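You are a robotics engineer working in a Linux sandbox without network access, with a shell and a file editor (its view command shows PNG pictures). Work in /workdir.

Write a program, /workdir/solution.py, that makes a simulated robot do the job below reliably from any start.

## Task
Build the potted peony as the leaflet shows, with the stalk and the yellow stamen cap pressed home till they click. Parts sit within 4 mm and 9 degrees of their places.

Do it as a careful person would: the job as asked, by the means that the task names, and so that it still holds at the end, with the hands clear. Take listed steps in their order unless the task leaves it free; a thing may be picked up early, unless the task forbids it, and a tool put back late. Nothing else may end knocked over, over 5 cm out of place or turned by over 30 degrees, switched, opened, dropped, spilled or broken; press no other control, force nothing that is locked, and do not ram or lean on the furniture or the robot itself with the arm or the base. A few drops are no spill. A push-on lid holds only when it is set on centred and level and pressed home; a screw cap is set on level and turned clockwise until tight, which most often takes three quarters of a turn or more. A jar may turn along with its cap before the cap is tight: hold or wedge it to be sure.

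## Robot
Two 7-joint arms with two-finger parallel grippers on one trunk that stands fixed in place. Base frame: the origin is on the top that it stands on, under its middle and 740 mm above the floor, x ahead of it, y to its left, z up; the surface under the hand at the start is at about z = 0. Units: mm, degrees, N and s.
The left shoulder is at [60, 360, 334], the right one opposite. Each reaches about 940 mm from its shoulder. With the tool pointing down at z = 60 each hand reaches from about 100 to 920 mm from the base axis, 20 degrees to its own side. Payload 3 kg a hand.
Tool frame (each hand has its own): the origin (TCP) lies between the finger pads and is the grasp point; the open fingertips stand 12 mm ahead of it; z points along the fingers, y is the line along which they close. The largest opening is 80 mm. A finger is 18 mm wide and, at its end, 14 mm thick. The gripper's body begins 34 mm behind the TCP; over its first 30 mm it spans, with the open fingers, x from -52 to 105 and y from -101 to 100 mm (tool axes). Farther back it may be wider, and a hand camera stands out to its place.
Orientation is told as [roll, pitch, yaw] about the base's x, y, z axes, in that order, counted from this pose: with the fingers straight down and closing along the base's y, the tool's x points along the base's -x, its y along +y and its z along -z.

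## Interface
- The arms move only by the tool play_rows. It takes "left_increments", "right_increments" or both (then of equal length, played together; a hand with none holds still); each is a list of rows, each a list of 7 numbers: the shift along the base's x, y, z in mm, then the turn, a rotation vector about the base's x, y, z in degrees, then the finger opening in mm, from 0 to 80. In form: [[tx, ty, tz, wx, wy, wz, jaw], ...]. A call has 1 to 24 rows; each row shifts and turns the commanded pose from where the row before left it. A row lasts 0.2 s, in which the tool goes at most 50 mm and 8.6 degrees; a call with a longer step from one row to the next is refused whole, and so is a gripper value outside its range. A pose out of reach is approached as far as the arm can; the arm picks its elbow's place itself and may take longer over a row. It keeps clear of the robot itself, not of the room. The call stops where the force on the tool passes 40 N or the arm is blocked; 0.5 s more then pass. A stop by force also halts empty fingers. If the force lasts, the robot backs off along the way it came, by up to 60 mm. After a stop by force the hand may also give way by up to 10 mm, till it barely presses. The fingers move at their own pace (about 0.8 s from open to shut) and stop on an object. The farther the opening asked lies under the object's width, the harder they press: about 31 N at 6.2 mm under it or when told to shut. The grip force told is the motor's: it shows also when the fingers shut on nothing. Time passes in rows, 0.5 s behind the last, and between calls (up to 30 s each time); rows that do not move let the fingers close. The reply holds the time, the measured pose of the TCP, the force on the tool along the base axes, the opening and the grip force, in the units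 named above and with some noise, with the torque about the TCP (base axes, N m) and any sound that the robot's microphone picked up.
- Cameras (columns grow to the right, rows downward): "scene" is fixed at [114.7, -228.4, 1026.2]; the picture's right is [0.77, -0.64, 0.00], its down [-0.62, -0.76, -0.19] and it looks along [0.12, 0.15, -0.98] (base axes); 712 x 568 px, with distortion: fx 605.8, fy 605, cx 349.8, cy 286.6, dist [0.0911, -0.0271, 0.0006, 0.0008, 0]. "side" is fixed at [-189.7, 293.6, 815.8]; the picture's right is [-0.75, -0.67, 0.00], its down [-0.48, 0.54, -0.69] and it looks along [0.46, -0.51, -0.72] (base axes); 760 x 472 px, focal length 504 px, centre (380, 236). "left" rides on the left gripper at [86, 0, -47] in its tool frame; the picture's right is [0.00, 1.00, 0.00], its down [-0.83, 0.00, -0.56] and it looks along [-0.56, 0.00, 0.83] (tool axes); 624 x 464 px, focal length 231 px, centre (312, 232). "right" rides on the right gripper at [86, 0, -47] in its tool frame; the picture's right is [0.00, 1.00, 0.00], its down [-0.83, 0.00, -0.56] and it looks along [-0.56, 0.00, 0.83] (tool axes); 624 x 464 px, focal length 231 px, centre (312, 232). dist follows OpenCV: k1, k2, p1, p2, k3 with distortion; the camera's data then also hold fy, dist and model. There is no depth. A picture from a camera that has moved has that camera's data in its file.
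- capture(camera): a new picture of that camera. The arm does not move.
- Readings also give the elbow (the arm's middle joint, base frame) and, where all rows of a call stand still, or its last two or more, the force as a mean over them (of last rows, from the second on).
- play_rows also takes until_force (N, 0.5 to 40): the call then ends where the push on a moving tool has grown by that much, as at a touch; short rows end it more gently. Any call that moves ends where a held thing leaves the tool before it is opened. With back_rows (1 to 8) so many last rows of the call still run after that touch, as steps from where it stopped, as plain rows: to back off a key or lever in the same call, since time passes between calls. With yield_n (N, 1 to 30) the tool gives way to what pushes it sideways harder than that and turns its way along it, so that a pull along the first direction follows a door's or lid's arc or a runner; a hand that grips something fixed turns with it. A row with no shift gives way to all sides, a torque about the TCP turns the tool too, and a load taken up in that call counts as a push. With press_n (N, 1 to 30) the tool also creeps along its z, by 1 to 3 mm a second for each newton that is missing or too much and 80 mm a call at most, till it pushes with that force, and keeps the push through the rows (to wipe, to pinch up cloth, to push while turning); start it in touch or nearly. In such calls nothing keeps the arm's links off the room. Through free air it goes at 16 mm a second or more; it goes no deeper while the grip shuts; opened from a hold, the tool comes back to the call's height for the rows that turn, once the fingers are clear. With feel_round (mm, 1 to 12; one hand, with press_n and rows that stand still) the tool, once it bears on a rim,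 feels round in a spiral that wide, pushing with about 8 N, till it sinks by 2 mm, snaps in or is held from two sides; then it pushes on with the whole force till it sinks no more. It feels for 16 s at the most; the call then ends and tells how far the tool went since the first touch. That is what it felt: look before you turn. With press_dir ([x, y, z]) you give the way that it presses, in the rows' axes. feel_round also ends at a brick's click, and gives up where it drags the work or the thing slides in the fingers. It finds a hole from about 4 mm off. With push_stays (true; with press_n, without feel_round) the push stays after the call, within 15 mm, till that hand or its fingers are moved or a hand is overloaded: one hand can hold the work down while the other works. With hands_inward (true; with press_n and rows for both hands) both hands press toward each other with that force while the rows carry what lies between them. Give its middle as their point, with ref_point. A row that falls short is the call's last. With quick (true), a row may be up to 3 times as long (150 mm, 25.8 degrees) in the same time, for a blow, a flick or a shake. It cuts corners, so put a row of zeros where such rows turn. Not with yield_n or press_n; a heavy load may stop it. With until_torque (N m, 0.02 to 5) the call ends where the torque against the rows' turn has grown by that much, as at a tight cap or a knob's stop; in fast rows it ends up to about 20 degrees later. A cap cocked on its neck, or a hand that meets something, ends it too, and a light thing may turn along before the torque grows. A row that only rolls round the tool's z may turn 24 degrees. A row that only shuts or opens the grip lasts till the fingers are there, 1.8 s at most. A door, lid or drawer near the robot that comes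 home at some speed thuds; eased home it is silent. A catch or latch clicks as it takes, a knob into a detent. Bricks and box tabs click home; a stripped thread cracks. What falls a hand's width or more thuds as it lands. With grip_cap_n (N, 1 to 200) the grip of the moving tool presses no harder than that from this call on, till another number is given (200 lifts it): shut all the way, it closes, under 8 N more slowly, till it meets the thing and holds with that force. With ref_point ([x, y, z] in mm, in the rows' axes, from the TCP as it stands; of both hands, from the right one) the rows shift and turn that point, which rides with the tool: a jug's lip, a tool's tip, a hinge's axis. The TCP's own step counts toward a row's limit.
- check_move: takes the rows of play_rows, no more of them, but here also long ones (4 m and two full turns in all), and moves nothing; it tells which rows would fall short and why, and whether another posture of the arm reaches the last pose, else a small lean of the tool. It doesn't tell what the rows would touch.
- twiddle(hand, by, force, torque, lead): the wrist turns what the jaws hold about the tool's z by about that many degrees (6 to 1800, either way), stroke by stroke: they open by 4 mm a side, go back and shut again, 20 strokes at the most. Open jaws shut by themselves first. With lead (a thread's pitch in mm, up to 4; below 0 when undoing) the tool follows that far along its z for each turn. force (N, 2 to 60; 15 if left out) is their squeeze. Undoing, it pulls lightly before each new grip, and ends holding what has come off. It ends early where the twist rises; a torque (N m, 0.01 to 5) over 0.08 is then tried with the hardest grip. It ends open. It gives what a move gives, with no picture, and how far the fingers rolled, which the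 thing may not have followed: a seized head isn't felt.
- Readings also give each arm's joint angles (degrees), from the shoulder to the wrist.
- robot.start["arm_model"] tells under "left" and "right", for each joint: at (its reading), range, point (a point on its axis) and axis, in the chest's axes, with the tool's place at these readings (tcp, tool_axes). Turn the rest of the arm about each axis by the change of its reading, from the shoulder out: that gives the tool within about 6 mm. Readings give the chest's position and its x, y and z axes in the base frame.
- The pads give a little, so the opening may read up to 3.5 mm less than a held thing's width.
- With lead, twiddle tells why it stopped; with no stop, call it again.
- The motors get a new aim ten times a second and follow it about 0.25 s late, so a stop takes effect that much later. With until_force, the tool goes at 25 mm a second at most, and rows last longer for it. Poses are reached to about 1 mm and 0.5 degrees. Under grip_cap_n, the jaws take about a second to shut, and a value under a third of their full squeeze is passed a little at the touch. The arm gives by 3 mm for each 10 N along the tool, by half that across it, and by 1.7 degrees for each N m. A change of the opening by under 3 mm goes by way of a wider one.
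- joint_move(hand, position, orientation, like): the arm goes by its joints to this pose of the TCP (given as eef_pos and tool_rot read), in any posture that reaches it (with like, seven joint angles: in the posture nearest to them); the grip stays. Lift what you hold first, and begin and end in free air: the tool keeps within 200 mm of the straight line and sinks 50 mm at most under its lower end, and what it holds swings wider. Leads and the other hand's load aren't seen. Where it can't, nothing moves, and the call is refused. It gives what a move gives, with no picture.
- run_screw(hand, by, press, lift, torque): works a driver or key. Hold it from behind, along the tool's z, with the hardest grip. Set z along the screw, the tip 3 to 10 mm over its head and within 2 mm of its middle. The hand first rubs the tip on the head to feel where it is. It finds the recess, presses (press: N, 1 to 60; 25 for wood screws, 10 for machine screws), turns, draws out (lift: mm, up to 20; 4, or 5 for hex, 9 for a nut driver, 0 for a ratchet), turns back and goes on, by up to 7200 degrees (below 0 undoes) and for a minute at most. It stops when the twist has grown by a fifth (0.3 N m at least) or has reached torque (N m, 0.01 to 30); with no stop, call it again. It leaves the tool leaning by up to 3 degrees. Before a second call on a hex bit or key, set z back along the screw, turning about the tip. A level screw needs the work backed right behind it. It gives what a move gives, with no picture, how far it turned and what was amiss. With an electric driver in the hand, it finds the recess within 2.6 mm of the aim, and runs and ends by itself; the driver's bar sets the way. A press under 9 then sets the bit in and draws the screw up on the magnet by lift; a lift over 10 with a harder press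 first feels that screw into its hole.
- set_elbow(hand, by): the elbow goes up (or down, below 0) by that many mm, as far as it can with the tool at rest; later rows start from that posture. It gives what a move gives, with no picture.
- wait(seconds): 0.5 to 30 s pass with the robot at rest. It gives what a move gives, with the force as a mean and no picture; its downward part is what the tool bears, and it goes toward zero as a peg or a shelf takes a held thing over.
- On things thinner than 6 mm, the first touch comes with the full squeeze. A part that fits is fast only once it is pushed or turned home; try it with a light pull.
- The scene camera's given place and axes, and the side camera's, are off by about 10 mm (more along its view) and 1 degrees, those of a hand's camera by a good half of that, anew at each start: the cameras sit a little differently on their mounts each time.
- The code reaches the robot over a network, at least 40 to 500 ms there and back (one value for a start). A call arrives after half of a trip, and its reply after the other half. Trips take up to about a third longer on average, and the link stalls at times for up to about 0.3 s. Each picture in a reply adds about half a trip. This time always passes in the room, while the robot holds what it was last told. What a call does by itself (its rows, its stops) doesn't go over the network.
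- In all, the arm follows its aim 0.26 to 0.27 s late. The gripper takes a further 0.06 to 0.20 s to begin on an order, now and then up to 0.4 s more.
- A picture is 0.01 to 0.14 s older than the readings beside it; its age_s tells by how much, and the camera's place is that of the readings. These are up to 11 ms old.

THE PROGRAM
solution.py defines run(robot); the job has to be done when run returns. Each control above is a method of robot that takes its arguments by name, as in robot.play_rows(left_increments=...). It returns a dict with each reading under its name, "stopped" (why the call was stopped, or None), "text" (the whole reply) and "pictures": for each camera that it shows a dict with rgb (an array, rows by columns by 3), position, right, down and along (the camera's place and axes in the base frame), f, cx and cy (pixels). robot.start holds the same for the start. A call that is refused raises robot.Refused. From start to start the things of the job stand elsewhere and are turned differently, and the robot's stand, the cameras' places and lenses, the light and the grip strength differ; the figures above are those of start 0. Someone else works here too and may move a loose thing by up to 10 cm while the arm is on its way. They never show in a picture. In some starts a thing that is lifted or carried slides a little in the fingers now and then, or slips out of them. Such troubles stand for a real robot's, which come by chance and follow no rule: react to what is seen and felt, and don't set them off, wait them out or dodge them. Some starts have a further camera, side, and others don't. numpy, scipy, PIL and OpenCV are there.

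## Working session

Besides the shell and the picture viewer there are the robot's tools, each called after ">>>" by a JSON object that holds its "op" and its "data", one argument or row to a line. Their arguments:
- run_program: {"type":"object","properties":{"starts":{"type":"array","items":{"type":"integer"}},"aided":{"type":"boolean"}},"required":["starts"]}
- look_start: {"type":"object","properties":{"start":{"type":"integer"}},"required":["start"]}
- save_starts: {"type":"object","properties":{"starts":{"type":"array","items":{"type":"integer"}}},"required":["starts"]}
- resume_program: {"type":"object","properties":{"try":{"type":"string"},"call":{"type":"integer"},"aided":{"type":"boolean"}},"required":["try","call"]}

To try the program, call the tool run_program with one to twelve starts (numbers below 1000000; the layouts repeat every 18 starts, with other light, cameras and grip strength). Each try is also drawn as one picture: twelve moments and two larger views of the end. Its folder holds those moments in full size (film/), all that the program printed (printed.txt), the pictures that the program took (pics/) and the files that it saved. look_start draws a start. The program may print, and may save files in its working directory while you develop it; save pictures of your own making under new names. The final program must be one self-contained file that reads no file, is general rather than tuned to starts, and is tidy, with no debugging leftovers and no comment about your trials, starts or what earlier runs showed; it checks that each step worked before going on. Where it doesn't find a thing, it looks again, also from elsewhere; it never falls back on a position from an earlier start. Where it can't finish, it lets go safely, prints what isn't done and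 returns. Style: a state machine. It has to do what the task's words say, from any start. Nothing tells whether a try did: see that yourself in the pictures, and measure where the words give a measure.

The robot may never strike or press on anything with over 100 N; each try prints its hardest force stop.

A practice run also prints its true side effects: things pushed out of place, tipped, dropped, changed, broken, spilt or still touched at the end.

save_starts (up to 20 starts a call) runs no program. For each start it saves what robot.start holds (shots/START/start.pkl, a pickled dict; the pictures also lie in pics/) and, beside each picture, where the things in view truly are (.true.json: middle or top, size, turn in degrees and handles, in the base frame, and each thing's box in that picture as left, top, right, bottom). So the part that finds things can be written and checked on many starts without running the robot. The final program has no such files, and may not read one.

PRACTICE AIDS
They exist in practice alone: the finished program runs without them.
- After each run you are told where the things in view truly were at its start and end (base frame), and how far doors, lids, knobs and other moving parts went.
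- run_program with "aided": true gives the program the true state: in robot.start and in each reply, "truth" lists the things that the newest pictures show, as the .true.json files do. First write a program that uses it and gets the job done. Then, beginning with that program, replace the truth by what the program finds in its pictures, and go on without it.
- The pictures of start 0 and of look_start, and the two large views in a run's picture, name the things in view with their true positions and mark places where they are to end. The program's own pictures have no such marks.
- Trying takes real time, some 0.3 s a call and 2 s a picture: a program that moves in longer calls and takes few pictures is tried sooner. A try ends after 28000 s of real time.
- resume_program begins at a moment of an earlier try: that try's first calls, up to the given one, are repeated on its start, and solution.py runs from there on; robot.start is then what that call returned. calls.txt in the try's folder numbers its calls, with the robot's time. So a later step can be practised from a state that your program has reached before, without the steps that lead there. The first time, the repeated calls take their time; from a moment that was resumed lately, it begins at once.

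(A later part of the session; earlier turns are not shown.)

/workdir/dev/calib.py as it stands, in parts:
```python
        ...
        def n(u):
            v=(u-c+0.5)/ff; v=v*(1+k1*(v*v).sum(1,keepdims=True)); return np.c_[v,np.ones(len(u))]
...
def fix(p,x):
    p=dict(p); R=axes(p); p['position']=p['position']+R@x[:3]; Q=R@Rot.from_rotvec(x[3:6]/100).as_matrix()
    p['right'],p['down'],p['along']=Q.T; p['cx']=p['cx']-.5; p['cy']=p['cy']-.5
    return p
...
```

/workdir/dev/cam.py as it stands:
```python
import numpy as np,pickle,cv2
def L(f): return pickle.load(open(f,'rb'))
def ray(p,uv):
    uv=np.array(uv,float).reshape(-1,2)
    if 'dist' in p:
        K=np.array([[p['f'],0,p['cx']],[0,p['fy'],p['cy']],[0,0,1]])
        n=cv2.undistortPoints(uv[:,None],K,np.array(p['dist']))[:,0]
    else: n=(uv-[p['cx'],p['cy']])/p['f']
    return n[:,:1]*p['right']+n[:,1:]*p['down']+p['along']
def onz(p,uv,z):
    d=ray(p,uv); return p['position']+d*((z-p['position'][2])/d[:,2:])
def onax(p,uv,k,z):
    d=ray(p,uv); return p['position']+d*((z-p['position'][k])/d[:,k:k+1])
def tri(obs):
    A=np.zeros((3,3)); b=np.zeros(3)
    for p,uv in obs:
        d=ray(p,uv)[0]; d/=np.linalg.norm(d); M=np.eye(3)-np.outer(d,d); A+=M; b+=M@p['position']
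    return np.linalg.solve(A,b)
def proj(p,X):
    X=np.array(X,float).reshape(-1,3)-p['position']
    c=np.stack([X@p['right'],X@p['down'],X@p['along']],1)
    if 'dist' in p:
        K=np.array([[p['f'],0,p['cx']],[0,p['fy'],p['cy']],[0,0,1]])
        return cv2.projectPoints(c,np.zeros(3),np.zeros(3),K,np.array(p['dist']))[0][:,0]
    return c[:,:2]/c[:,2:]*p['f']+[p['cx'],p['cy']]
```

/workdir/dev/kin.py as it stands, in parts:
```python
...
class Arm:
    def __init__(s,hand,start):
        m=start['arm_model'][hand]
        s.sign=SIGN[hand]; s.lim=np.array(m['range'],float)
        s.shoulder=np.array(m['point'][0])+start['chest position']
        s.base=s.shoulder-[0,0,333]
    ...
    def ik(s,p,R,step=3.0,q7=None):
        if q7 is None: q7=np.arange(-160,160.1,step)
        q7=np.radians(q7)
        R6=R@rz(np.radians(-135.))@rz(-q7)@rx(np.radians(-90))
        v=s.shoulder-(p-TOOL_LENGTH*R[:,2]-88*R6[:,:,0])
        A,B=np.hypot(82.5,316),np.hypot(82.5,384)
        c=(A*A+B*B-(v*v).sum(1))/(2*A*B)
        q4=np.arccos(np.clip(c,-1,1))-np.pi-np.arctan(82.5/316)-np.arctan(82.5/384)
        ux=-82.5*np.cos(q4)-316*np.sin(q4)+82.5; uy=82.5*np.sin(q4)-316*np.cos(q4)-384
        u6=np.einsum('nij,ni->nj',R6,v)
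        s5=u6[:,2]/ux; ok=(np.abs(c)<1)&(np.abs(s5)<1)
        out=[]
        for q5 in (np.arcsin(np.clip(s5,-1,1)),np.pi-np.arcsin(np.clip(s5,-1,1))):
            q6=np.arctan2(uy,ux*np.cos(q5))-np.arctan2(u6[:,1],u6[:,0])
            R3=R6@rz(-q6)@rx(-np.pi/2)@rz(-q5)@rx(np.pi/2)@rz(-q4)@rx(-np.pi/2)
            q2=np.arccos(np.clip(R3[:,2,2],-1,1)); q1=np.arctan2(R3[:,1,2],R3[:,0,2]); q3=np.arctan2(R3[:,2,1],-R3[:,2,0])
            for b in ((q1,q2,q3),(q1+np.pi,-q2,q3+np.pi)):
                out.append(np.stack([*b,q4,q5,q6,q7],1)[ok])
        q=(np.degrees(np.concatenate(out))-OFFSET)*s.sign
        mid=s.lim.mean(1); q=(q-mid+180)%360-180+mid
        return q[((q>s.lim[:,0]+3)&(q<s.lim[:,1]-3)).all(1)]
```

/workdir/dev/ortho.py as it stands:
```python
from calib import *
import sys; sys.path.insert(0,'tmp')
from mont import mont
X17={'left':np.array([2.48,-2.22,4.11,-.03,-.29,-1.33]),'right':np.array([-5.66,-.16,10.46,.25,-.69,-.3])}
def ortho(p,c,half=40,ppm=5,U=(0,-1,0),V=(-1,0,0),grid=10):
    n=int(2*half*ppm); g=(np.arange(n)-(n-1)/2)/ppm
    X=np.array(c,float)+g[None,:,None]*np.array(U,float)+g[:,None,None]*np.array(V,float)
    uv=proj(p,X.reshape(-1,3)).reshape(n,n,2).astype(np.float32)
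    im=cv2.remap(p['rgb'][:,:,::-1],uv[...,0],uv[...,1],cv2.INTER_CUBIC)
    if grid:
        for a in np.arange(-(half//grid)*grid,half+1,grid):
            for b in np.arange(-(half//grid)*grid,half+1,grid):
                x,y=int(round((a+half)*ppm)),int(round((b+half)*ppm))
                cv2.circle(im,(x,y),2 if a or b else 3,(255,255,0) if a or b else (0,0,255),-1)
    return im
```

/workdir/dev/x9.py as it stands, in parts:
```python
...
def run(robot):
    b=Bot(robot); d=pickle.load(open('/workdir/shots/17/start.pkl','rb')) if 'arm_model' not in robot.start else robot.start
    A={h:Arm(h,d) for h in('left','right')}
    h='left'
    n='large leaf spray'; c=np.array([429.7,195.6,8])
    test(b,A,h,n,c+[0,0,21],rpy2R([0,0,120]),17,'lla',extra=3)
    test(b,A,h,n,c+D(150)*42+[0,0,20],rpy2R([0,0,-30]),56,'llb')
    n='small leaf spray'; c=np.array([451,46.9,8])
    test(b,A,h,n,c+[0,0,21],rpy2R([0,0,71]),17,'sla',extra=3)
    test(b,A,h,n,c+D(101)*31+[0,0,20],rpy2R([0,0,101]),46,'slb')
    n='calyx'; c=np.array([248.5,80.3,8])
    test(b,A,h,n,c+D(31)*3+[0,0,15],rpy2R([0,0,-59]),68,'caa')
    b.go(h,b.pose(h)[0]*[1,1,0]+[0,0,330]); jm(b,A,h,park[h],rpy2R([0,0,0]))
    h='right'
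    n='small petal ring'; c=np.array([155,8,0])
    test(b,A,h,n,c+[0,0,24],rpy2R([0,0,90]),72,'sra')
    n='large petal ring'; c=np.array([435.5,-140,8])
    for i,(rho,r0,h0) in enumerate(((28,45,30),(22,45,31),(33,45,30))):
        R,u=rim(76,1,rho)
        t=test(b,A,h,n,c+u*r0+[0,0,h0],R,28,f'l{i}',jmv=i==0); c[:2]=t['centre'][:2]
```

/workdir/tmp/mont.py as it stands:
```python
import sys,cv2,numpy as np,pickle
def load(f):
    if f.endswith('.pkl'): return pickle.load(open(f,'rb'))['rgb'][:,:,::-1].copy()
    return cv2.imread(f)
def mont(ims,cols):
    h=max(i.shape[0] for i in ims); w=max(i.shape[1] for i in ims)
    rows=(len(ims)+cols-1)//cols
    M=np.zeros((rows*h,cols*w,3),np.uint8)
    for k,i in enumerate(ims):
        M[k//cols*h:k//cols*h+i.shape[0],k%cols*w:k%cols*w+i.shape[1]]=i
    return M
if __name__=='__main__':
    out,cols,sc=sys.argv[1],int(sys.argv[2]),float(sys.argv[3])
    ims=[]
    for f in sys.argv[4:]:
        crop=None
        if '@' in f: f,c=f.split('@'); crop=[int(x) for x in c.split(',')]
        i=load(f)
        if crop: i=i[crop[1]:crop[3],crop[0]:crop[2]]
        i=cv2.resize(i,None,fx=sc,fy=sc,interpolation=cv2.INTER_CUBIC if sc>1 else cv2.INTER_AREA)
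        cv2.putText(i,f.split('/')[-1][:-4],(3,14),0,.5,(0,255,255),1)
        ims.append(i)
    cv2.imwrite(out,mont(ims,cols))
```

View /workdir/tmp/a.png

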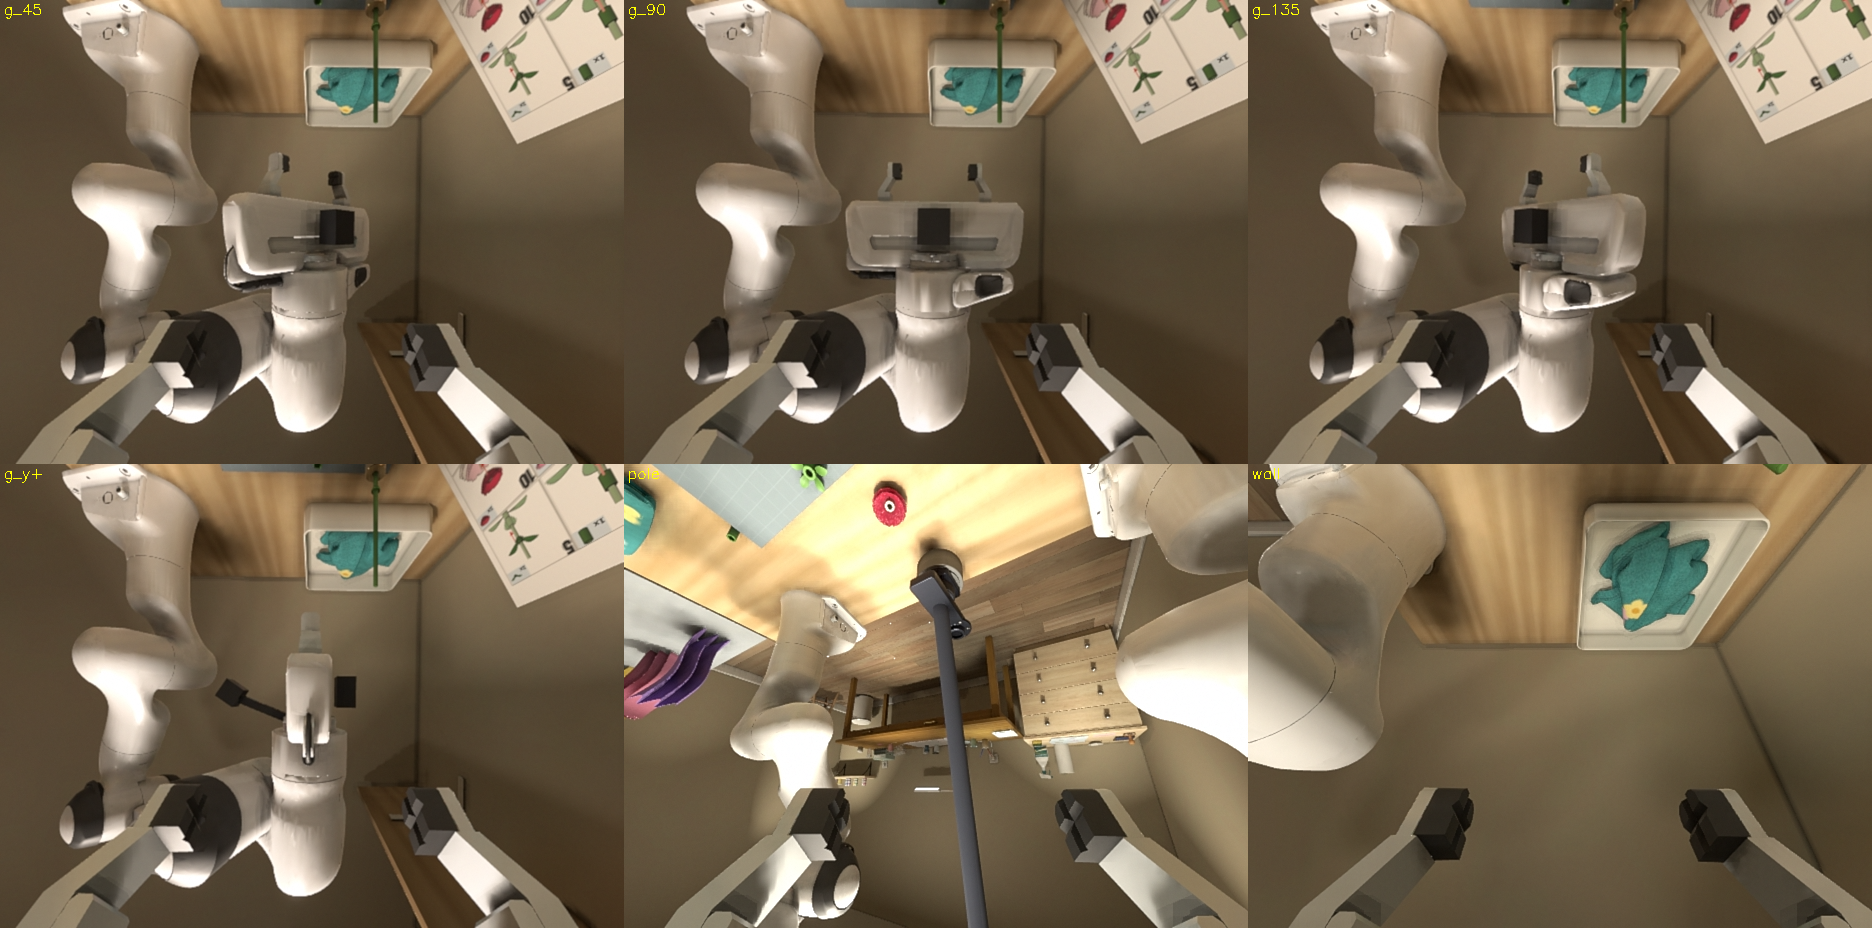

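```bash
mkdir -p /workdir/src && cd /workdir && cat > src/10_geometry.py <<'EOF'
"""Builds the potted peony of the leaflet.

Lengths are in mm and angles in degrees; a pose is a 4 x 4 matrix in the base frame. The pose of a part has its
origin in the middle of the part's foot and its z along the part's bore, upward in the finished plant.
"""
import itertools
from dataclasses import dataclass, field

import cv2
import numpy as np
from scipy.optimize import least_squares
from scipy.spatial.distance import cdist
from scipy.spatial.transform import Rotation

X, Y, Z = np.eye(3)
HANDS = ("left", "right")
OTHER = {"left": "right", "right": "left"}
SIDE = {"left": 1, "right": -1}


class Setback(Exception):
    """A step did not work; the state machine decides how to go on."""


# ---------------------------------------------------------------------------------------------------- geometry

def unit(v):
    return np.asarray(v, float) / np.linalg.norm(v, axis=-1, keepdims=True)


def angle_between(a, b):
    return np.degrees(np.arccos(np.clip(np.sum(unit(a) * unit(b), -1), -1, 1)))


def heading(azimuth, elevation=0.0):
    a, e = np.broadcast_arrays(np.radians(azimuth), np.radians(elevation))
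    return np.stack([np.cos(a) * np.cos(e), np.sin(a) * np.cos(e), np.sin(e)], -1)


def azimuth_of(v):
    return np.degrees(np.arctan2(v[1], v[0]))


def pose(place=(0, 0, 0), rotation=np.eye(3)):
    result = np.eye(4)
    result[:3, :3], result[:3, 3] = rotation, place
    return result


def turn(axis, degrees):
    """The rotation about an axis through the origin, for one angle or an array of them."""
    k = np.cross(np.eye(3), unit(axis))
    a = np.radians(degrees)[..., None, None]
    result = np.zeros(np.shape(degrees) + (4, 4)) + np.eye(4)
    result[..., :3, :3] += np.sin(a) * k + (1 - np.cos(a)) * (k @ k)
    return result


def inverse(p):
    return pose(-p[:3, :3].T @ p[:3, 3], p[:3, :3].T)


def apply(p, points):
    return np.asarray(points, float) @ p[:3, :3].T + p[:3, 3]


def shifted(p, by):
    return pose(p[:3, 3] + by, p[:3, :3])


def with_axis(p, axis):
    """The pose turned the shortest way, about its origin, so that its z lies along the axis."""
    across = np.cross(p[:3, 2], unit(axis))
    if np.linalg.norm(across) < 1e-9:
        across = p[:3, 0]
    return pose(p[:3, 3], turn(across, angle_between(p[:3, 2], axis))[:3, :3] @ p[:3, :3])


def difference(a, b):
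    """The shift and the rotation vector that lead from pose a to pose b."""
    return b[:3, 3] - a[:3, 3], Rotation.from_matrix(b[:3, :3] @ a[:3, :3].T).as_rotvec(degrees=True)


def between(a, b, share):
    shift, twist = difference(a, b)
    return pose(a[:3, 3] + share * shift, Rotation.from_rotvec(share * twist, degrees=True).as_matrix() @ a[:3, :3])


def circle(radius, z, count):
    return heading(np.arange(count) * 360 / count) * radius + z * Z


def balls(start, end, count, radius):
    """A row of spheres, each given as x, y, z and radius."""
    return np.c_[np.linspace(start, end, count), np.full(count, float(radius))]


def moved_balls(p, spheres):
    return np.c_[apply(p, spheres[:, :3]), spheres[:, 3]]


@dataclass
class Solid:
    """A box with rounded upright edges; with no width and depth, a cylinder."""
    at: np.ndarray
    half: tuple
    radius: float = 0.0

    def distance(self, points):
        excess = np.abs(apply(inverse(self.at), points)) - self.half
        x, y, z = excess[..., 0], excess[..., 1], excess[..., 2]
        flat = np.hypot(np.maximum(x, 0), np.maximum(y, 0)) + np.minimum(np.maximum(x, y), 0) - self.radius
        return np.hypot(np.maximum(flat, 0), np.maximum(z, 0)) + np.minimum(np.maximum(flat, z), 0)


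def box(at, low, high):
    low, high = np.array(low, float), np.array(high, float)
    return Solid(at @ pose((low + high) / 2), tuple((high - low) / 2))


def cylinder(at, radius, bottom, top):
    return Solid(at @ pose((0, 0, (bottom + top) / 2)), (0, 0, (top - bottom) / 2), radius)


EOF
cat > src/20_arm.py <<'EOF'
# ---------------------------------------------------------------------------------------------------- the arm's shape

DOWN = np.diag([-1.0, 1.0, -1.0])
FINGERTIP = 12.5
LINKS = [(0, 333, 0), (0, 0, -90), (0, 316, 90), (82.5, 0, 90), (-82.5, 384, -90), (0, 0, 90), (88, 0, 90)]
FLANGE_TO_TOOL = pose((0, 0, 207)) @ turn(Z, 135.0)
JOINT_SIGNS = {"left": (-1, 1, -1, -1, -1, -1, -1), "right": (1, 1, 1, -1, 1, -1, 1)}
JOINT_ZEROS = np.array([0, 0, 0, 0, 0, 180, 45.0])
JOINT_LEVERS = np.array([11, 12, 8, 10, 4.5, 5, 2.2])
LINK_BALLS = [
    np.r_[balls((0, 0, 30), (-75, 0, 30), 2, 88), balls((0, 0, 110), (0, 0, 110), 1, 72)],
    np.r_[balls((0, -75, 0), (0, -25, 0), 2, 66), balls((0, -10, -90), (0, 0, -160), 2, 66)],
    np.r_[balls((0, 0, 75), (0, 0, 25), 2, 66), balls((0, -90, 15), (0, -170, 0), 3, 66)],
    np.r_[balls((0, 0, -100), (20, 10, -55), 2, 64), balls((82, 55, 0), (82, 15, 0), 2, 64)],
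    np.r_[balls((0, 0, 55), (0, 0, 15), 2, 64), balls((-82, 100, 0), (-60, 55, 10), 2, 64)],
    np.r_[balls((0, 0, -225), (0, 25, -185), 2, 62), balls((0, 65, -145), (0, 85, -55), 4, 44),
          balls((0, 78, 0), (0, 35, 0), 2, 58)],
    np.r_[balls((0, 0, 5), (45, 5, 5), 2, 55), balls((88, 35, 0), (88, -15, 0), 3, 54)],
    np.r_[balls((0, 0, 78), (0, 0, 78), 1, 52), balls((32, 32, 82), (52, 52, 82), 2, 32)],
]
PALM_BALLS = np.r_[
    balls((0, -70, -67), (0, 70, -67), 7, 33), balls((0, -72, -96), (0, 72, -96), 5, 35),
    balls((11, -89, -45), (11, 89, -45), 9, 12), balls((-11, -89, -45), (-11, 89, -45), 9, 12),
    balls((0, -88, -62), (0, -88, -110), 3, 19), balls((0, 88, -62), (0, 88, -110), 3, 19),
    balls((-41, -11, -54), (-41, -11, -76), 2, 14), balls((-41, 11, -54), (-41, 11, -76), 2, 14)]
CAMERA_BALLS = np.r_[balls((94, -9, -58), (94, 9, -58), 2, 21), balls((72, 0, -72), (44, 0, -88), 3, 12)]
FINGER_BALLS = np.r_[
    balls((-7, 2, FINGERTIP - 2), (7, 2, FINGERTIP - 2), 2, 2),
    balls((-7, 12, FINGERTIP - 2), (7, 12, FINGERTIP - 2), 2, 2),
    balls((0, 7, 3), (0, 8, -6), 2, 8.5), balls((0, 14, -17), (0, 17, -28), 2, 11)]


def hand_balls(opening):
    finger = FINGER_BALLS + [0, opening / 2, 0, 0]
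    return np.r_[PALM_BALLS, CAMERA_BALLS, finger, finger * [1, -1, 1, 1]]


def tool_pose(place, angles):
    return pose(place, Rotation.from_euler("xyz", angles, degrees=True).as_matrix() @ DOWN)


def tool_angles(p):
    r = p[:3, :3] @ DOWN
    pitch = np.arctan2(-r[2, 0], np.hypot(r[0, 0], r[1, 0]))
    yaw = np.arctan2(r[1, 0], r[0, 0])
    rest = turn(Z, -np.degrees(yaw))[:3, :3] @ r
    return np.degrees([np.arctan2(-rest[1, 2], rest[1, 1]), pitch, yaw])


class Kinematics:
    """One arm's joints: where its links are, and which postures reach a pose."""

    def __init__(self, hand, start):
        model = start["arm_model"][hand]
        self.signs = np.array(JOINT_SIGNS[hand])
        self.low, self.high = np.array(model["range"], float).T
        self.shoulder = np.add(model["point"][0], start["chest position"])
        self.foot = pose(self.shoulder - LINKS[0][1] * Z)
        self.mounts = [turn(X, float(twist)) @ pose((length, 0, height)) for length, height, twist in LINKS]

    def frames(self, postures):
        """The poses of the foot, the seven links and the tool, for each posture."""
        angles = np.atleast_2d(postures) * self.signs + JOINT_ZEROS
        chain = [np.broadcast_to(self.foot, (len(angles), 4, 4))]
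        for mount, angle in zip(self.mounts, angles.T):
            chain.append(chain[-1] @ mount @ turn(Z, angle))
        return np.stack(chain + [chain[-1] @ FLANGE_TO_TOOL], 1)

    def tool(self, posture):
        return self.frames(posture)[0, -1]

    def slack(self, postures):
        """How far the joint nearest to its limit is from it."""
        return np.minimum(postures - self.low, self.high - postures).min(-1)

    def solutions(self, tool, rolls=np.arange(-160, 161, 5.0)):
        """All postures that reach the tool pose, for the given angles of the last joint."""
        def rz(a):
            return turn(Z, np.degrees(a))[..., :3, :3]

        def rx(a):
            return turn(X, float(a))[:3, :3]

        offset, upper, fore, wrist = LINKS[3][0], LINKS[2][1], LINKS[4][1], LINKS[6][0]
        flange = tool @ inverse(FLANGE_TO_TOOL)
        q7 = np.radians(rolls)
        r6 = flange[:3, :3] @ rz(-q7) @ rx(-90)
        reach = self.shoulder - flange[:3, 3] + wrist * r6[:, :, 0]
        a, b = np.hypot(offset, upper), np.hypot(offset, fore)
        bend = (a * a + b * b - (reach ** 2).sum(1)) / (2 * a * b)
        q4 = np.arccos(np.clip(bend, -1, 1)) - np.pi - np.arctan(offset / upper) - np.arctan(offset / fore)
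        ux = offset - offset * np.cos(q4) - upper * np.sin(q4)
        uy = offset * np.sin(q4) - upper * np.cos(q4) - fore
        seen = np.einsum("nij,ni->nj", r6, reach)
        sine = seen[:, 2] / ux
        possible = (np.abs(bend) < 1) & (np.abs(sine) < 1)
        found = []
        for q5 in np.arcsin(np.clip(sine, -1, 1)), np.pi - np.arcsin(np.clip(sine, -1, 1)):
            q6 = np.arctan2(uy, ux * np.cos(q5)) - np.arctan2(seen[:, 1], seen[:, 0])
            r3 = r6 @ rz(-q6) @ rx(-90) @ rz(-q5) @ rx(90) @ rz(-q4) @ rx(-90)
            q1, q2 = np.arctan2(r3[:, 1, 2], r3[:, 0, 2]), np.arccos(np.clip(r3[:, 2, 2], -1, 1))
            q3 = np.arctan2(r3[:, 2, 1], -r3[:, 2, 0])
            for shoulder in (q1, q2, q3), (q1 + np.pi, -q2, q3 + np.pi):
                found.append(np.stack([*shoulder, q4, q5, q6, q7], 1)[possible])
        middle = (self.low + self.high) / 2
        postures = ((np.degrees(np.concatenate(found)) - JOINT_ZEROS) * self.signs - middle + 180) % 360 - 180 + middle
        return postures[self.slack(postures) > 3]

    def follow(self, posture, tools):
        """The postures that the arm passes when the tool goes through the poses, or None where it cannot."""
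        passed = []
        for tool in tools:
            roll = posture[6] * self.signs[6] + JOINT_ZEROS[6]
            options = self.solutions(tool, roll + np.arange(-14, 14.1, 1.0))
            steps = np.linalg.norm(options - posture, axis=1)
            if not len(options) or steps.min() > 22:
                return None
            posture = options[steps.argmin()]
            passed.append(posture)
        return np.array(passed)


def body_balls(frames, on_tool):
    """Centres and radii of the spheres of an arm and of what rides on its tool, and the link of each."""
    groups = LINK_BALLS + [on_tool]
    centres = [np.einsum("nij,mj->nmi", frames[:, k, :3, :3], g[:, :3]) + frames[:, k, None, :3, 3]
               for k, g in enumerate(groups)]
    links = np.repeat(np.arange(len(groups)), [len(g) for g in groups])
    return np.concatenate(centres, 1), np.concatenate(groups)[:, 3], links


EOF
cat > tmp/t1.py <<'EOF'
import sys,pickle; sys.path[:0]=['dev','tmp']
exec(open('src/10_geometry.py').read()+open('src/20_arm.py').read())
from cam import *; from mont import mont; from calib import fix; from ortho import X17
st=L('shots/17/start.pkl'); K={h:Kinematics(h,st) for h in HANDS}
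import time
ims=[]
for f,c,hs,crop in (('g_90','left',['right'],(40,0,460,440)),('g_y+','left',['right'],(40,0,460,440)),('g_135','left',['right'],(40,0,460,440)),('sc1',None,HANDS,None),('si1',None,HANDS,None),('pole','right',['left'],(0,0,420,440))):
    p=L(f'runs/004_start17/{f}.pkl')
    if c: p=fix(p,X17[c])
    im=cv2.resize(p['rgb'][:,:,::-1],None,fx=3,fy=3,interpolation=cv2.INTER_CUBIC)
    for h in hs:
        q=np.array(p['read'][h+'_joint angles']); C,r,l=body_balls(K[h].frames(q),hand_balls(p['read'][h+'_opening']))
        m=np.zeros(im.shape[:2],np.uint8)
        for c0,r0 in zip(C[0],r):
            v=c0-p['position']; d=np.linalg.norm(v)
            if v@p['along']<r0+20: continue
            F=with_axis(pose(c0-v/d*r0*r0/d),v); pts=proj(p,apply(F,circle(r0*np.sqrt(1-(r0/d)**2),0,24)))*3+1
            if np.abs(pts).max()<5000: cv2.fillPoly(m,[pts.astype(np.int32)],255)
        im[cv2.morphologyEx(m,cv2.MORPH_GRADIENT,np.ones((3,3)))>0]=(0,255,0)
        T=K[h].tool(q); t=time.time(); S=K[h].solutions(T); print(np.abs(S-q).max(1).min(),time.time()-t,T[:3,3].round(1),p['read'][h+'_eef_pos'],tool_angles(T).round(1),p['read'][h+'_tool_rot'])
    if crop: im=im[crop[1]*3:crop[3]*3,crop[0]*3:crop[2]*3]
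    ims.append(cv2.resize(im,None,fx=630/im.shape[1],fy=630/im.shape[1],interpolation=cv2.INTER_AREA))
cv2.imwrite('tmp/a.png',mont(ims,3))
EOF
python3 tmp/t1.py
```

```text
2.305556136660744 0.0074291229248046875 [ 380.4 -150.1  329.9] [380.1, -149.9, 329.8] [ 0.2  0.  90.1] [0.2, 0.0, 90.1]
2.0585531701612574 0.0032129287719726562 [ 380.1 -150.1  330.4] [380.0, -149.9, 330.1] [ 0.  -0.  -0.1] [0.0, 0.0, 0.0]
3.211854527013191 0.0033342838287353516 [ 380. -150.  330.] [380.0, -149.8, 329.7] [1.00e-01 0.00e+00 1.35e+02] [0.1, 0.1, 135.0]
20.40793926136628 0.0029439926147460938 [379.9 -36.2 387.1] [380.2, -36.0, 387.1] [ -0.2 -57.2 -89.9] [-0.3, -57.2, -89.7]
1.3690909009120737 0.0036056041717529297 [ 379.6 -150.   328.9] [380.1, -149.9, 329.6] [-0.1 -0.1  0.2] [-0.1, -0.2, 0.2]
20.40793926136628 0.004441738128662109 [379.9 -36.2 387.1] [380.2, -36.0, 387.1] [ -0.2 -57.2 -89.9] [-0.3, -57.2, -89.7]
1.3690909009120737 0.003824472427368164 [ 379.6 -150.   328.9] [380.1, -149.9, 329.6] [-0.1 -0.1  0.2] [-0.1, -0.2, 0.2]
3.7791499323901236 0.0028929710388183594 [400.3 329.6 380.1] [400.2, 330.2, 380.0] [ 0.  -0.1 -0.1] [0.1, 0.0, -0.1]
```

View /workdir/tmp/a.png

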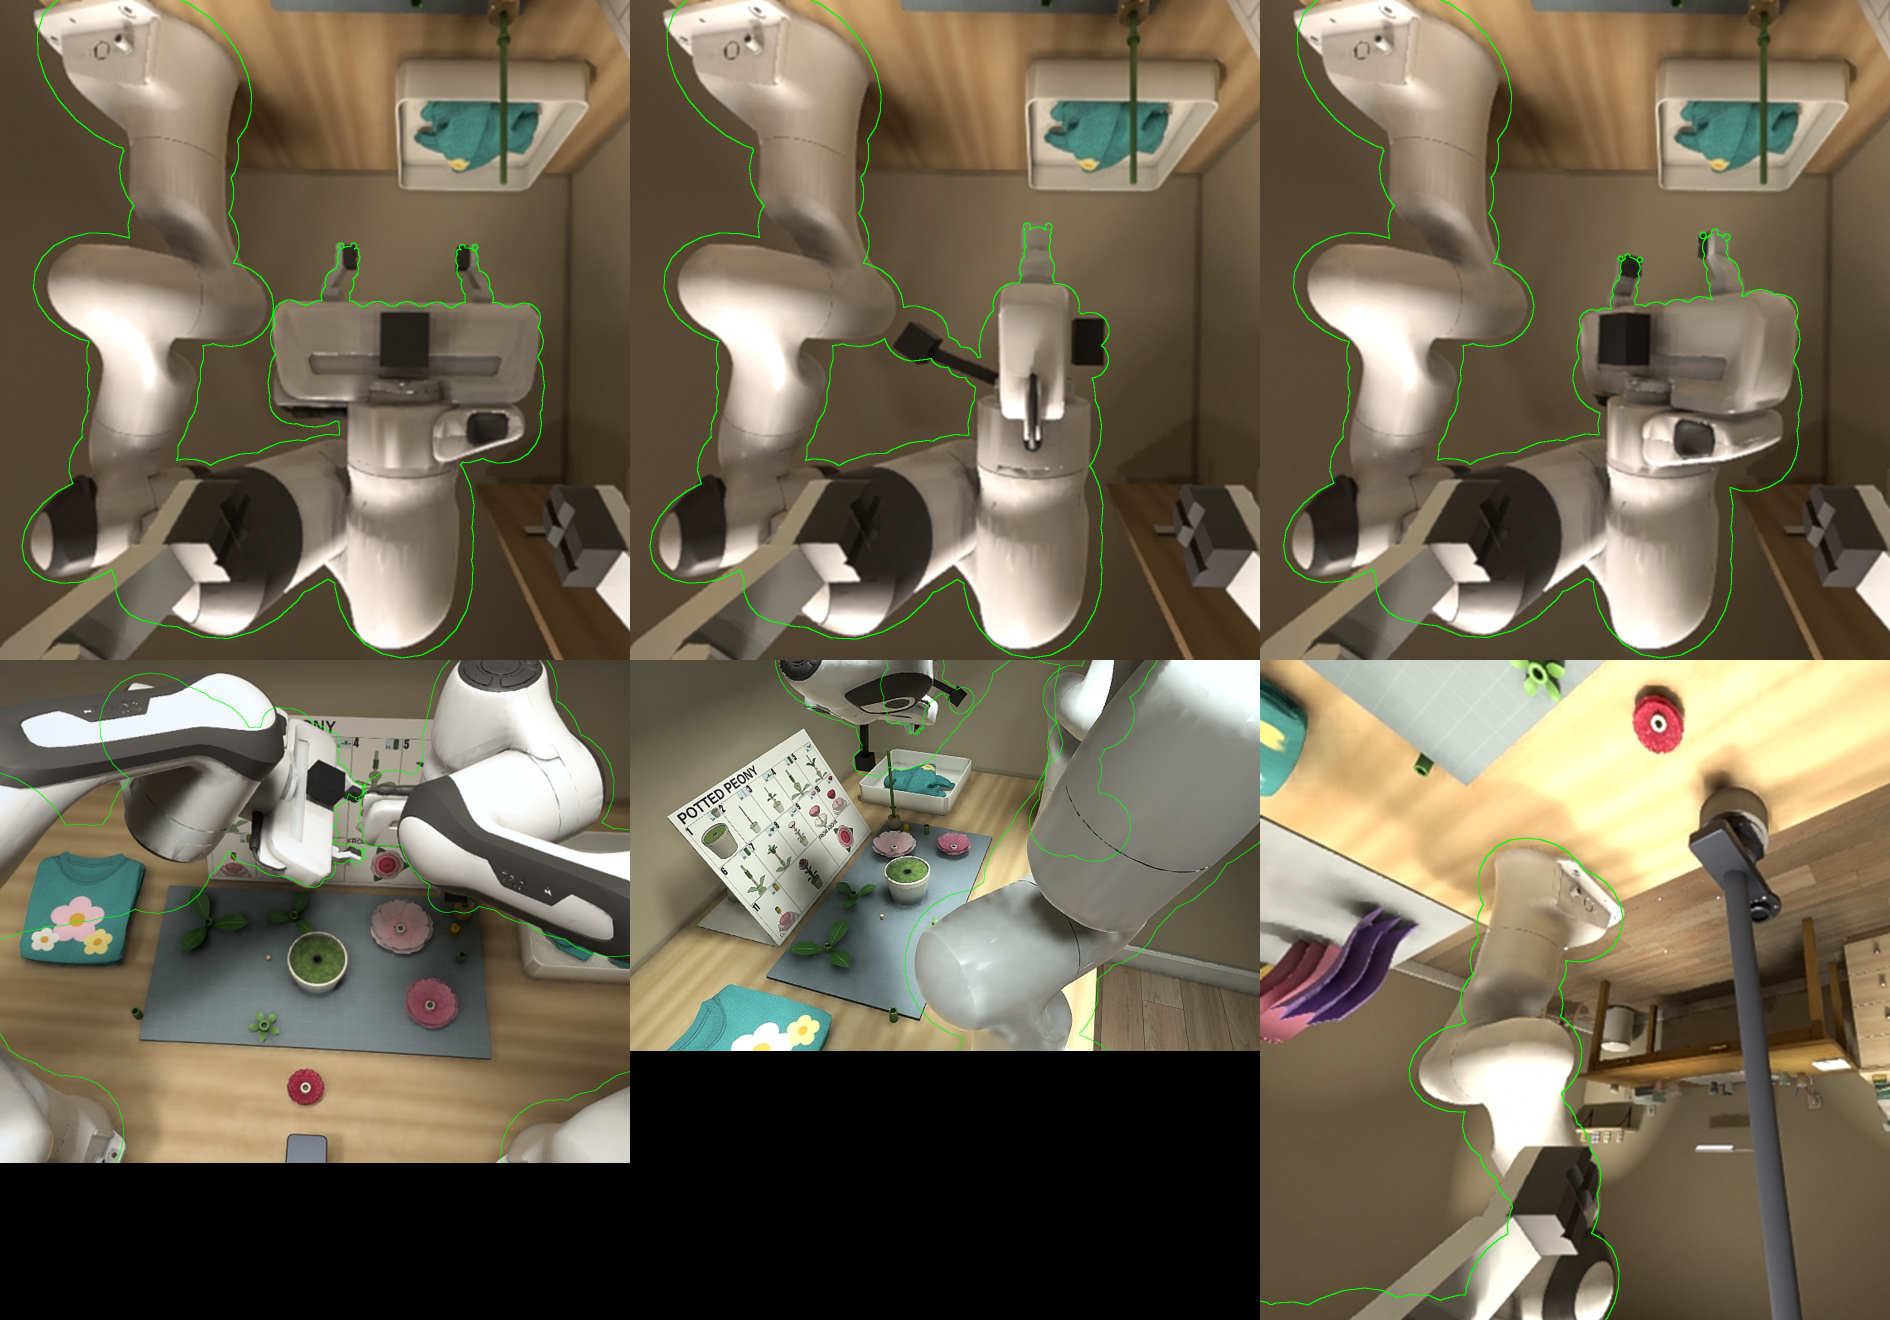

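```bash
cd /workdir && cat > tmp/t2.py <<'EOF'
import sys,pickle; sys.path[:0]=['dev','tmp']
exec(open('src/10_geometry.py').read()+open('src/20_arm.py').read())
from cam import *; from mont import mont
ims=[]
for s,c in ((0,'scene'),(1,'scene'),(5,'scene'),(9,'side'),(1,'side'),(0,'side')):
    st=L(f'shots/{s}/start.pkl'); K={h:Kinematics(h,st) for h in HANDS}; p=st['pictures'][c]
    im=p['rgb'][:,:,::-1].copy()
    for h in HANDS:
        q=np.array(st[h+'_joint angles']); C,r,l=body_balls(K[h].frames(q),hand_balls(80))
        m=np.zeros(im.shape[:2],np.uint8)
        for c0,r0 in zip(C[0],r):
            v=c0-p['position']; d=np.linalg.norm(v)
            if v@p['along']<r0+20 or v@p['along']<0.6*d: continue
            F=with_axis(pose(c0-v/d*r0*r0/d),v); pts=proj(p,apply(F,circle(r0*np.sqrt(1-(r0/d)**2),0,24)))
            if np.abs(pts).max()<5000: cv2.fillPoly(m,[pts.astype(np.int32)],255)
        im[cv2.morphologyEx(m,cv2.MORPH_GRADIENT,np.ones((2,2)))>0]=(0,255,0) if h=='left' else (0,0,255)
    ims.append(cv2.resize(im,None,fx=600/im.shape[1],fy=600/im.shape[1],interpolation=cv2.INTER_AREA))
cv2.imwrite('tmp/a.png',mont(ims,3))
p=L('runs/004_start17/sc1.pkl'); print(p['read']['left_joint angles'],p['read']['left_elbow'],Kinematics('left',st).frames(np.array(p['read']['left_joint angles']))[0,:,:3,3].round())
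EOF
python3 tmp/t2.py
```

```text
[40.2, -20.9, 4.1, 144.1, 79.0, 39.1, -103.8] [30.9, 379.3, 659.4] [[ 60. 360.   1.]
 [ 60. 360. 334.]
 [ 60. 360. 334.]
 [-26. 433. 629.]
 [ 29. 379. 659.]
 [295. 126. 517.]
 [295. 126. 517.]
 [380. 138. 499.]
 [380. -36. 387.]]
```

View /workdir/tmp/a.png

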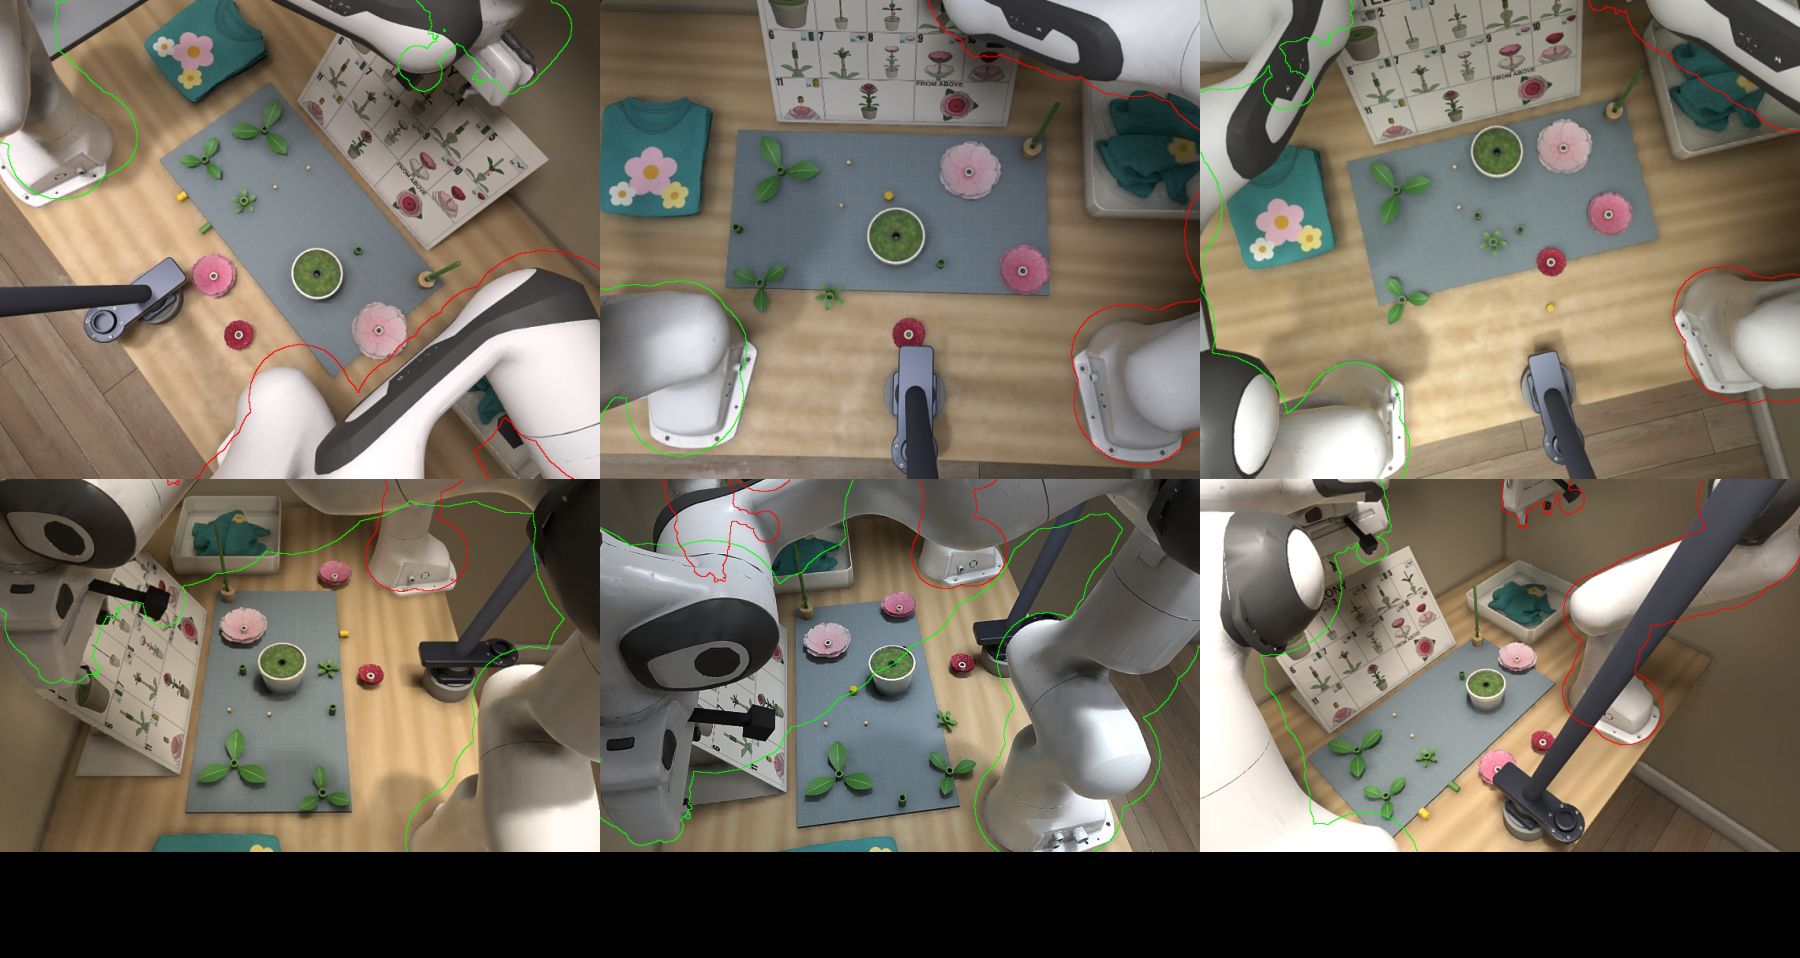

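```bash
cd /workdir && python3 - <<'EOF'
s=open('src/20_arm.py').read()
s=s.replace('''np.r_[balls((0, 0, 30), (-75, 0, 30), 2, 88), balls((0, 0, 110), (0, 0, 110), 1, 72)],''','''np.r_[balls((-12, 0, 10), (-75, 0, 10), 2, 100), balls((0, 0, 110), (0, 0, 110), 1, 70)],''')
s=s.replace('''    np.r_[balls((0, 0, 78), (0, 0, 78), 1, 52), balls((32, 32, 82), (52, 52, 82), 2, 32)],
]''','''    np.r_[balls((0, 0, 78), (0, 0, 78), 1, 52), balls((-52, -52, 80), (52, 52, 80), 5, 32)],
]
LINK_MIRRORS = [(1, -1, 1, 1), (1, -1, 1, 1), (1, 1, -1, 1), (1, -1, 1, 1), (1, 1, -1, 1), (1, -1, 1, 1),
                (1, 1, -1, 1), (1, 1, 1, 1)]''')
s=s.replace("balls((94, -9, -58), (94, 9, -58), 2, 21), balls((72, 0, -72), (44, 0, -88), 3, 12)","balls((95, -8, -61), (95, 8, -61), 2, 23), balls((74, 0, -77), (44, 0, -94), 3, 12)")
s=s.replace('''        self.mounts = [turn''','''        self.link_balls = [b * (mirror if hand == "left" else 1) for b, mirror in zip(LINK_BALLS, LINK_MIRRORS)]
        self.mounts = [turn''')
a=s.index('def body_balls')
s=s[:a].rstrip('\n')+'''

    def body(self, postures, on_tool):
        """Centres and radii of the spheres of the arm and of what rides on its tool, and the link of each."""
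        frames, groups = self.frames(postures), self.link_balls + [on_tool]
        centres = [g[:, :3] @ frames[:, k, :3, :3].transpose(0, 2, 1) + frames[:, k, None, :3, 3]
                   for k, g in enumerate(groups)]
        links = np.repeat(np.arange(len(groups)), [len(g) for g in groups])
        return np.concatenate(centres, 1), np.concatenate(groups)[:, 3], links


'''
open('src/20_arm.py','w').write(s)
EOF
sed -i 's/body_balls(K\[h\].frames(q),/K[h].body(q,/' tmp/t1.py tmp/t2.py; python3 tmp/t2.py >/dev/null; cp tmp/a.png tmp/b.png; python3 tmp/t1.py >/dev/null; python3 - <<'EOF'
import cv2,numpy as np
a=cv2.imread('/workdir/tmp/a.png'); b=cv2.imread('/workdir/tmp/b.png')
cv2.imwrite('/workdir/tmp/a.png',np.hstack([a[660:1140,:630],b[:480,1200:1800],b[478:958,600:1200]]))
EOF
```

```text
(no output)
```

View /workdir/tmp/a.png

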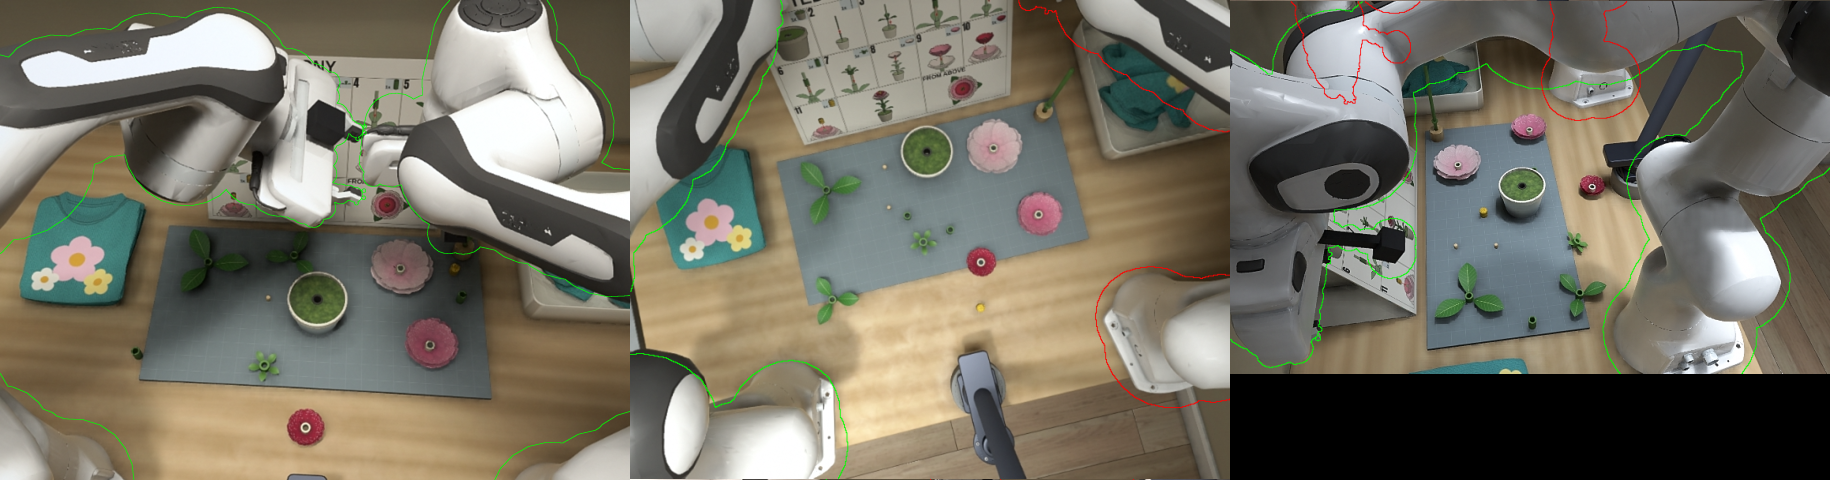

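```bash
cd /workdir && python3 - <<'EOF'
import json,glob,sys
import numpy as np
for s in range(18):
    seen={}
    for f in glob.glob(f'shots/{s}/pics/*.true.json'):
        t=json.load(open(f))
        for x in (t if isinstance(t,list) else t.get('things',t)): seen[x['name']]=x
    if 'peony board' in seen: B=np.array(seen['peony board']['centre'][:2])
    else: B=np.round((np.array(seen['flower stalk']['centre'][:2])-[115,-250]-[15,0])/50)*50+[15,0]
    print(s,B,[(n[:7],(np.array(seen[n]['centre'][:2])-B).tolist(),seen[n]['yaw']) for n in ('leaflet','shirt basket','folded teal t-shirt') if n in seen], seen.get('peony board',{}).get('yaw'))
sys.path[:0]=['dev','tmp']
from ortho import *
ims=[]
for f,h in (('cal_left_0','left'),('cal_right_4','right')):
    p=fix(L(f'runs/006_start17/{f}.pkl'),X17[h]); ims.append(ortho(p,[385,90,8],60,4)); 
p=fix(L(f'runs/006_start17/v_cp_0.pkl'),X17['right']); ims.append(ortho(p,[480,-250,36],40,6))
p=fix(L(f'runs/007_start17/ca_5a.pkl'),X17['right']); ims.append(ortho(p,[385,90,8],60,4))
cv2.imwrite('tmp/a.png',mont(ims,4))
EOF
```

```text
0 [315. -50.] [('leaflet', [260.0, 0.0], -90.0), ('shirt b', [130.0, -480.0], -90.0)] -90.0
1 [315.  50.] [('leaflet', [260.0, 0.0], -90.0), ('folded ', [95.0, 419.0], -91.0)] -90.0
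2 [365.   0.] [('leaflet', [260.0, 0.0], -90.0), ('shirt b', [130.0, -480.0], -90.0), ('folded ', [95.0, 420.0], -91.0)] None
3 [365. 100.] [('leaflet', [260.0, 0.0], -90.0), ('shirt b', [130.0, -480.0], -90.0)] -90.0
4 [315.  50.] [('leaflet', [260.0, 0.0], -90.0), ('shirt b', [130.0, -480.0], -90.0), ('folded ', [95.0, 420.0], -91.0)] None
5 [365.   0.] [('leaflet', [263.0, 10.0], -90.0), ('shirt b', [130.0, -480.0], -90.0), ('folded ', [95.0, 420.0], -91.0)] None
6 [365. 100.] [('leaflet', [260.0, 0.0], -90.0), ('folded ', [95.0, 420.0], -91.0)] -90.0
7 [365.   0.] [('leaflet', [260.0, 0.0], -90.0), ('shirt b', [130.0, -480.0], -90.0), ('folded ', [85.0, 415.0], -89.0)] None
8 [365. -50.] [('leaflet', [267.0, 12.0], -90.0), ('folded ', [95.0, 419.0], -91.0)] None
9 [365.   0.] [('leaflet', [260.0, 0.0], -90.0), ('shirt b', [130.0, -480.0], -90.0), ('folded ', [95.0, 420.0], -91.0)] None
10 [365.   0.] [('leaflet', [260.0, 0.0], -90.0), ('shirt b', [130.0, -480.0], -90.0), ('folded ', [95.0, 420.0], -91.0)] None
11 [365.   0.] [('leaflet', [260.0, 0.0], -90.0), ('shirt b', [130.0, -480.0], -90.0), ('folded ', [85.0, 415.0], -89.0)] -90.0
12 [ 365. -100.] [('leaflet', [261.0, 9.0], -90.0), ('shirt b', [130.0, -480.0], -90.0)] -90.0
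13 [ 365. -100.] [('leaflet', [260.0, 0.0], -90.0), ('shirt b', [130.0, -480.0], -90.0)] -90.0
14 [365. -50.] [('leaflet', [260.0, 0.0], -90.0), ('folded ', [95.0, 419.0], -91.0)] -90.0
15 [365.   0.] [('leaflet', [260.0, 0.0], -90.0), ('shirt b', [130.0, -480.0], -90.0), ('folded ', [95.0, 420.0], -91.0)] None
16 [315.   0.] [('leaflet', [260.0, 0.0], -90.0), ('shirt b', [130.0, -480.0], -90.0), ('folded ', [95.0, 420.0], -91.0)] None
17 [365.   0.] [('leaflet', [260.0, 0.0], -90.0), ('shirt b', [130.0, -480.0], -90.0), ('folded ', [85.0, 415.0], -89.0)] -90.0
```

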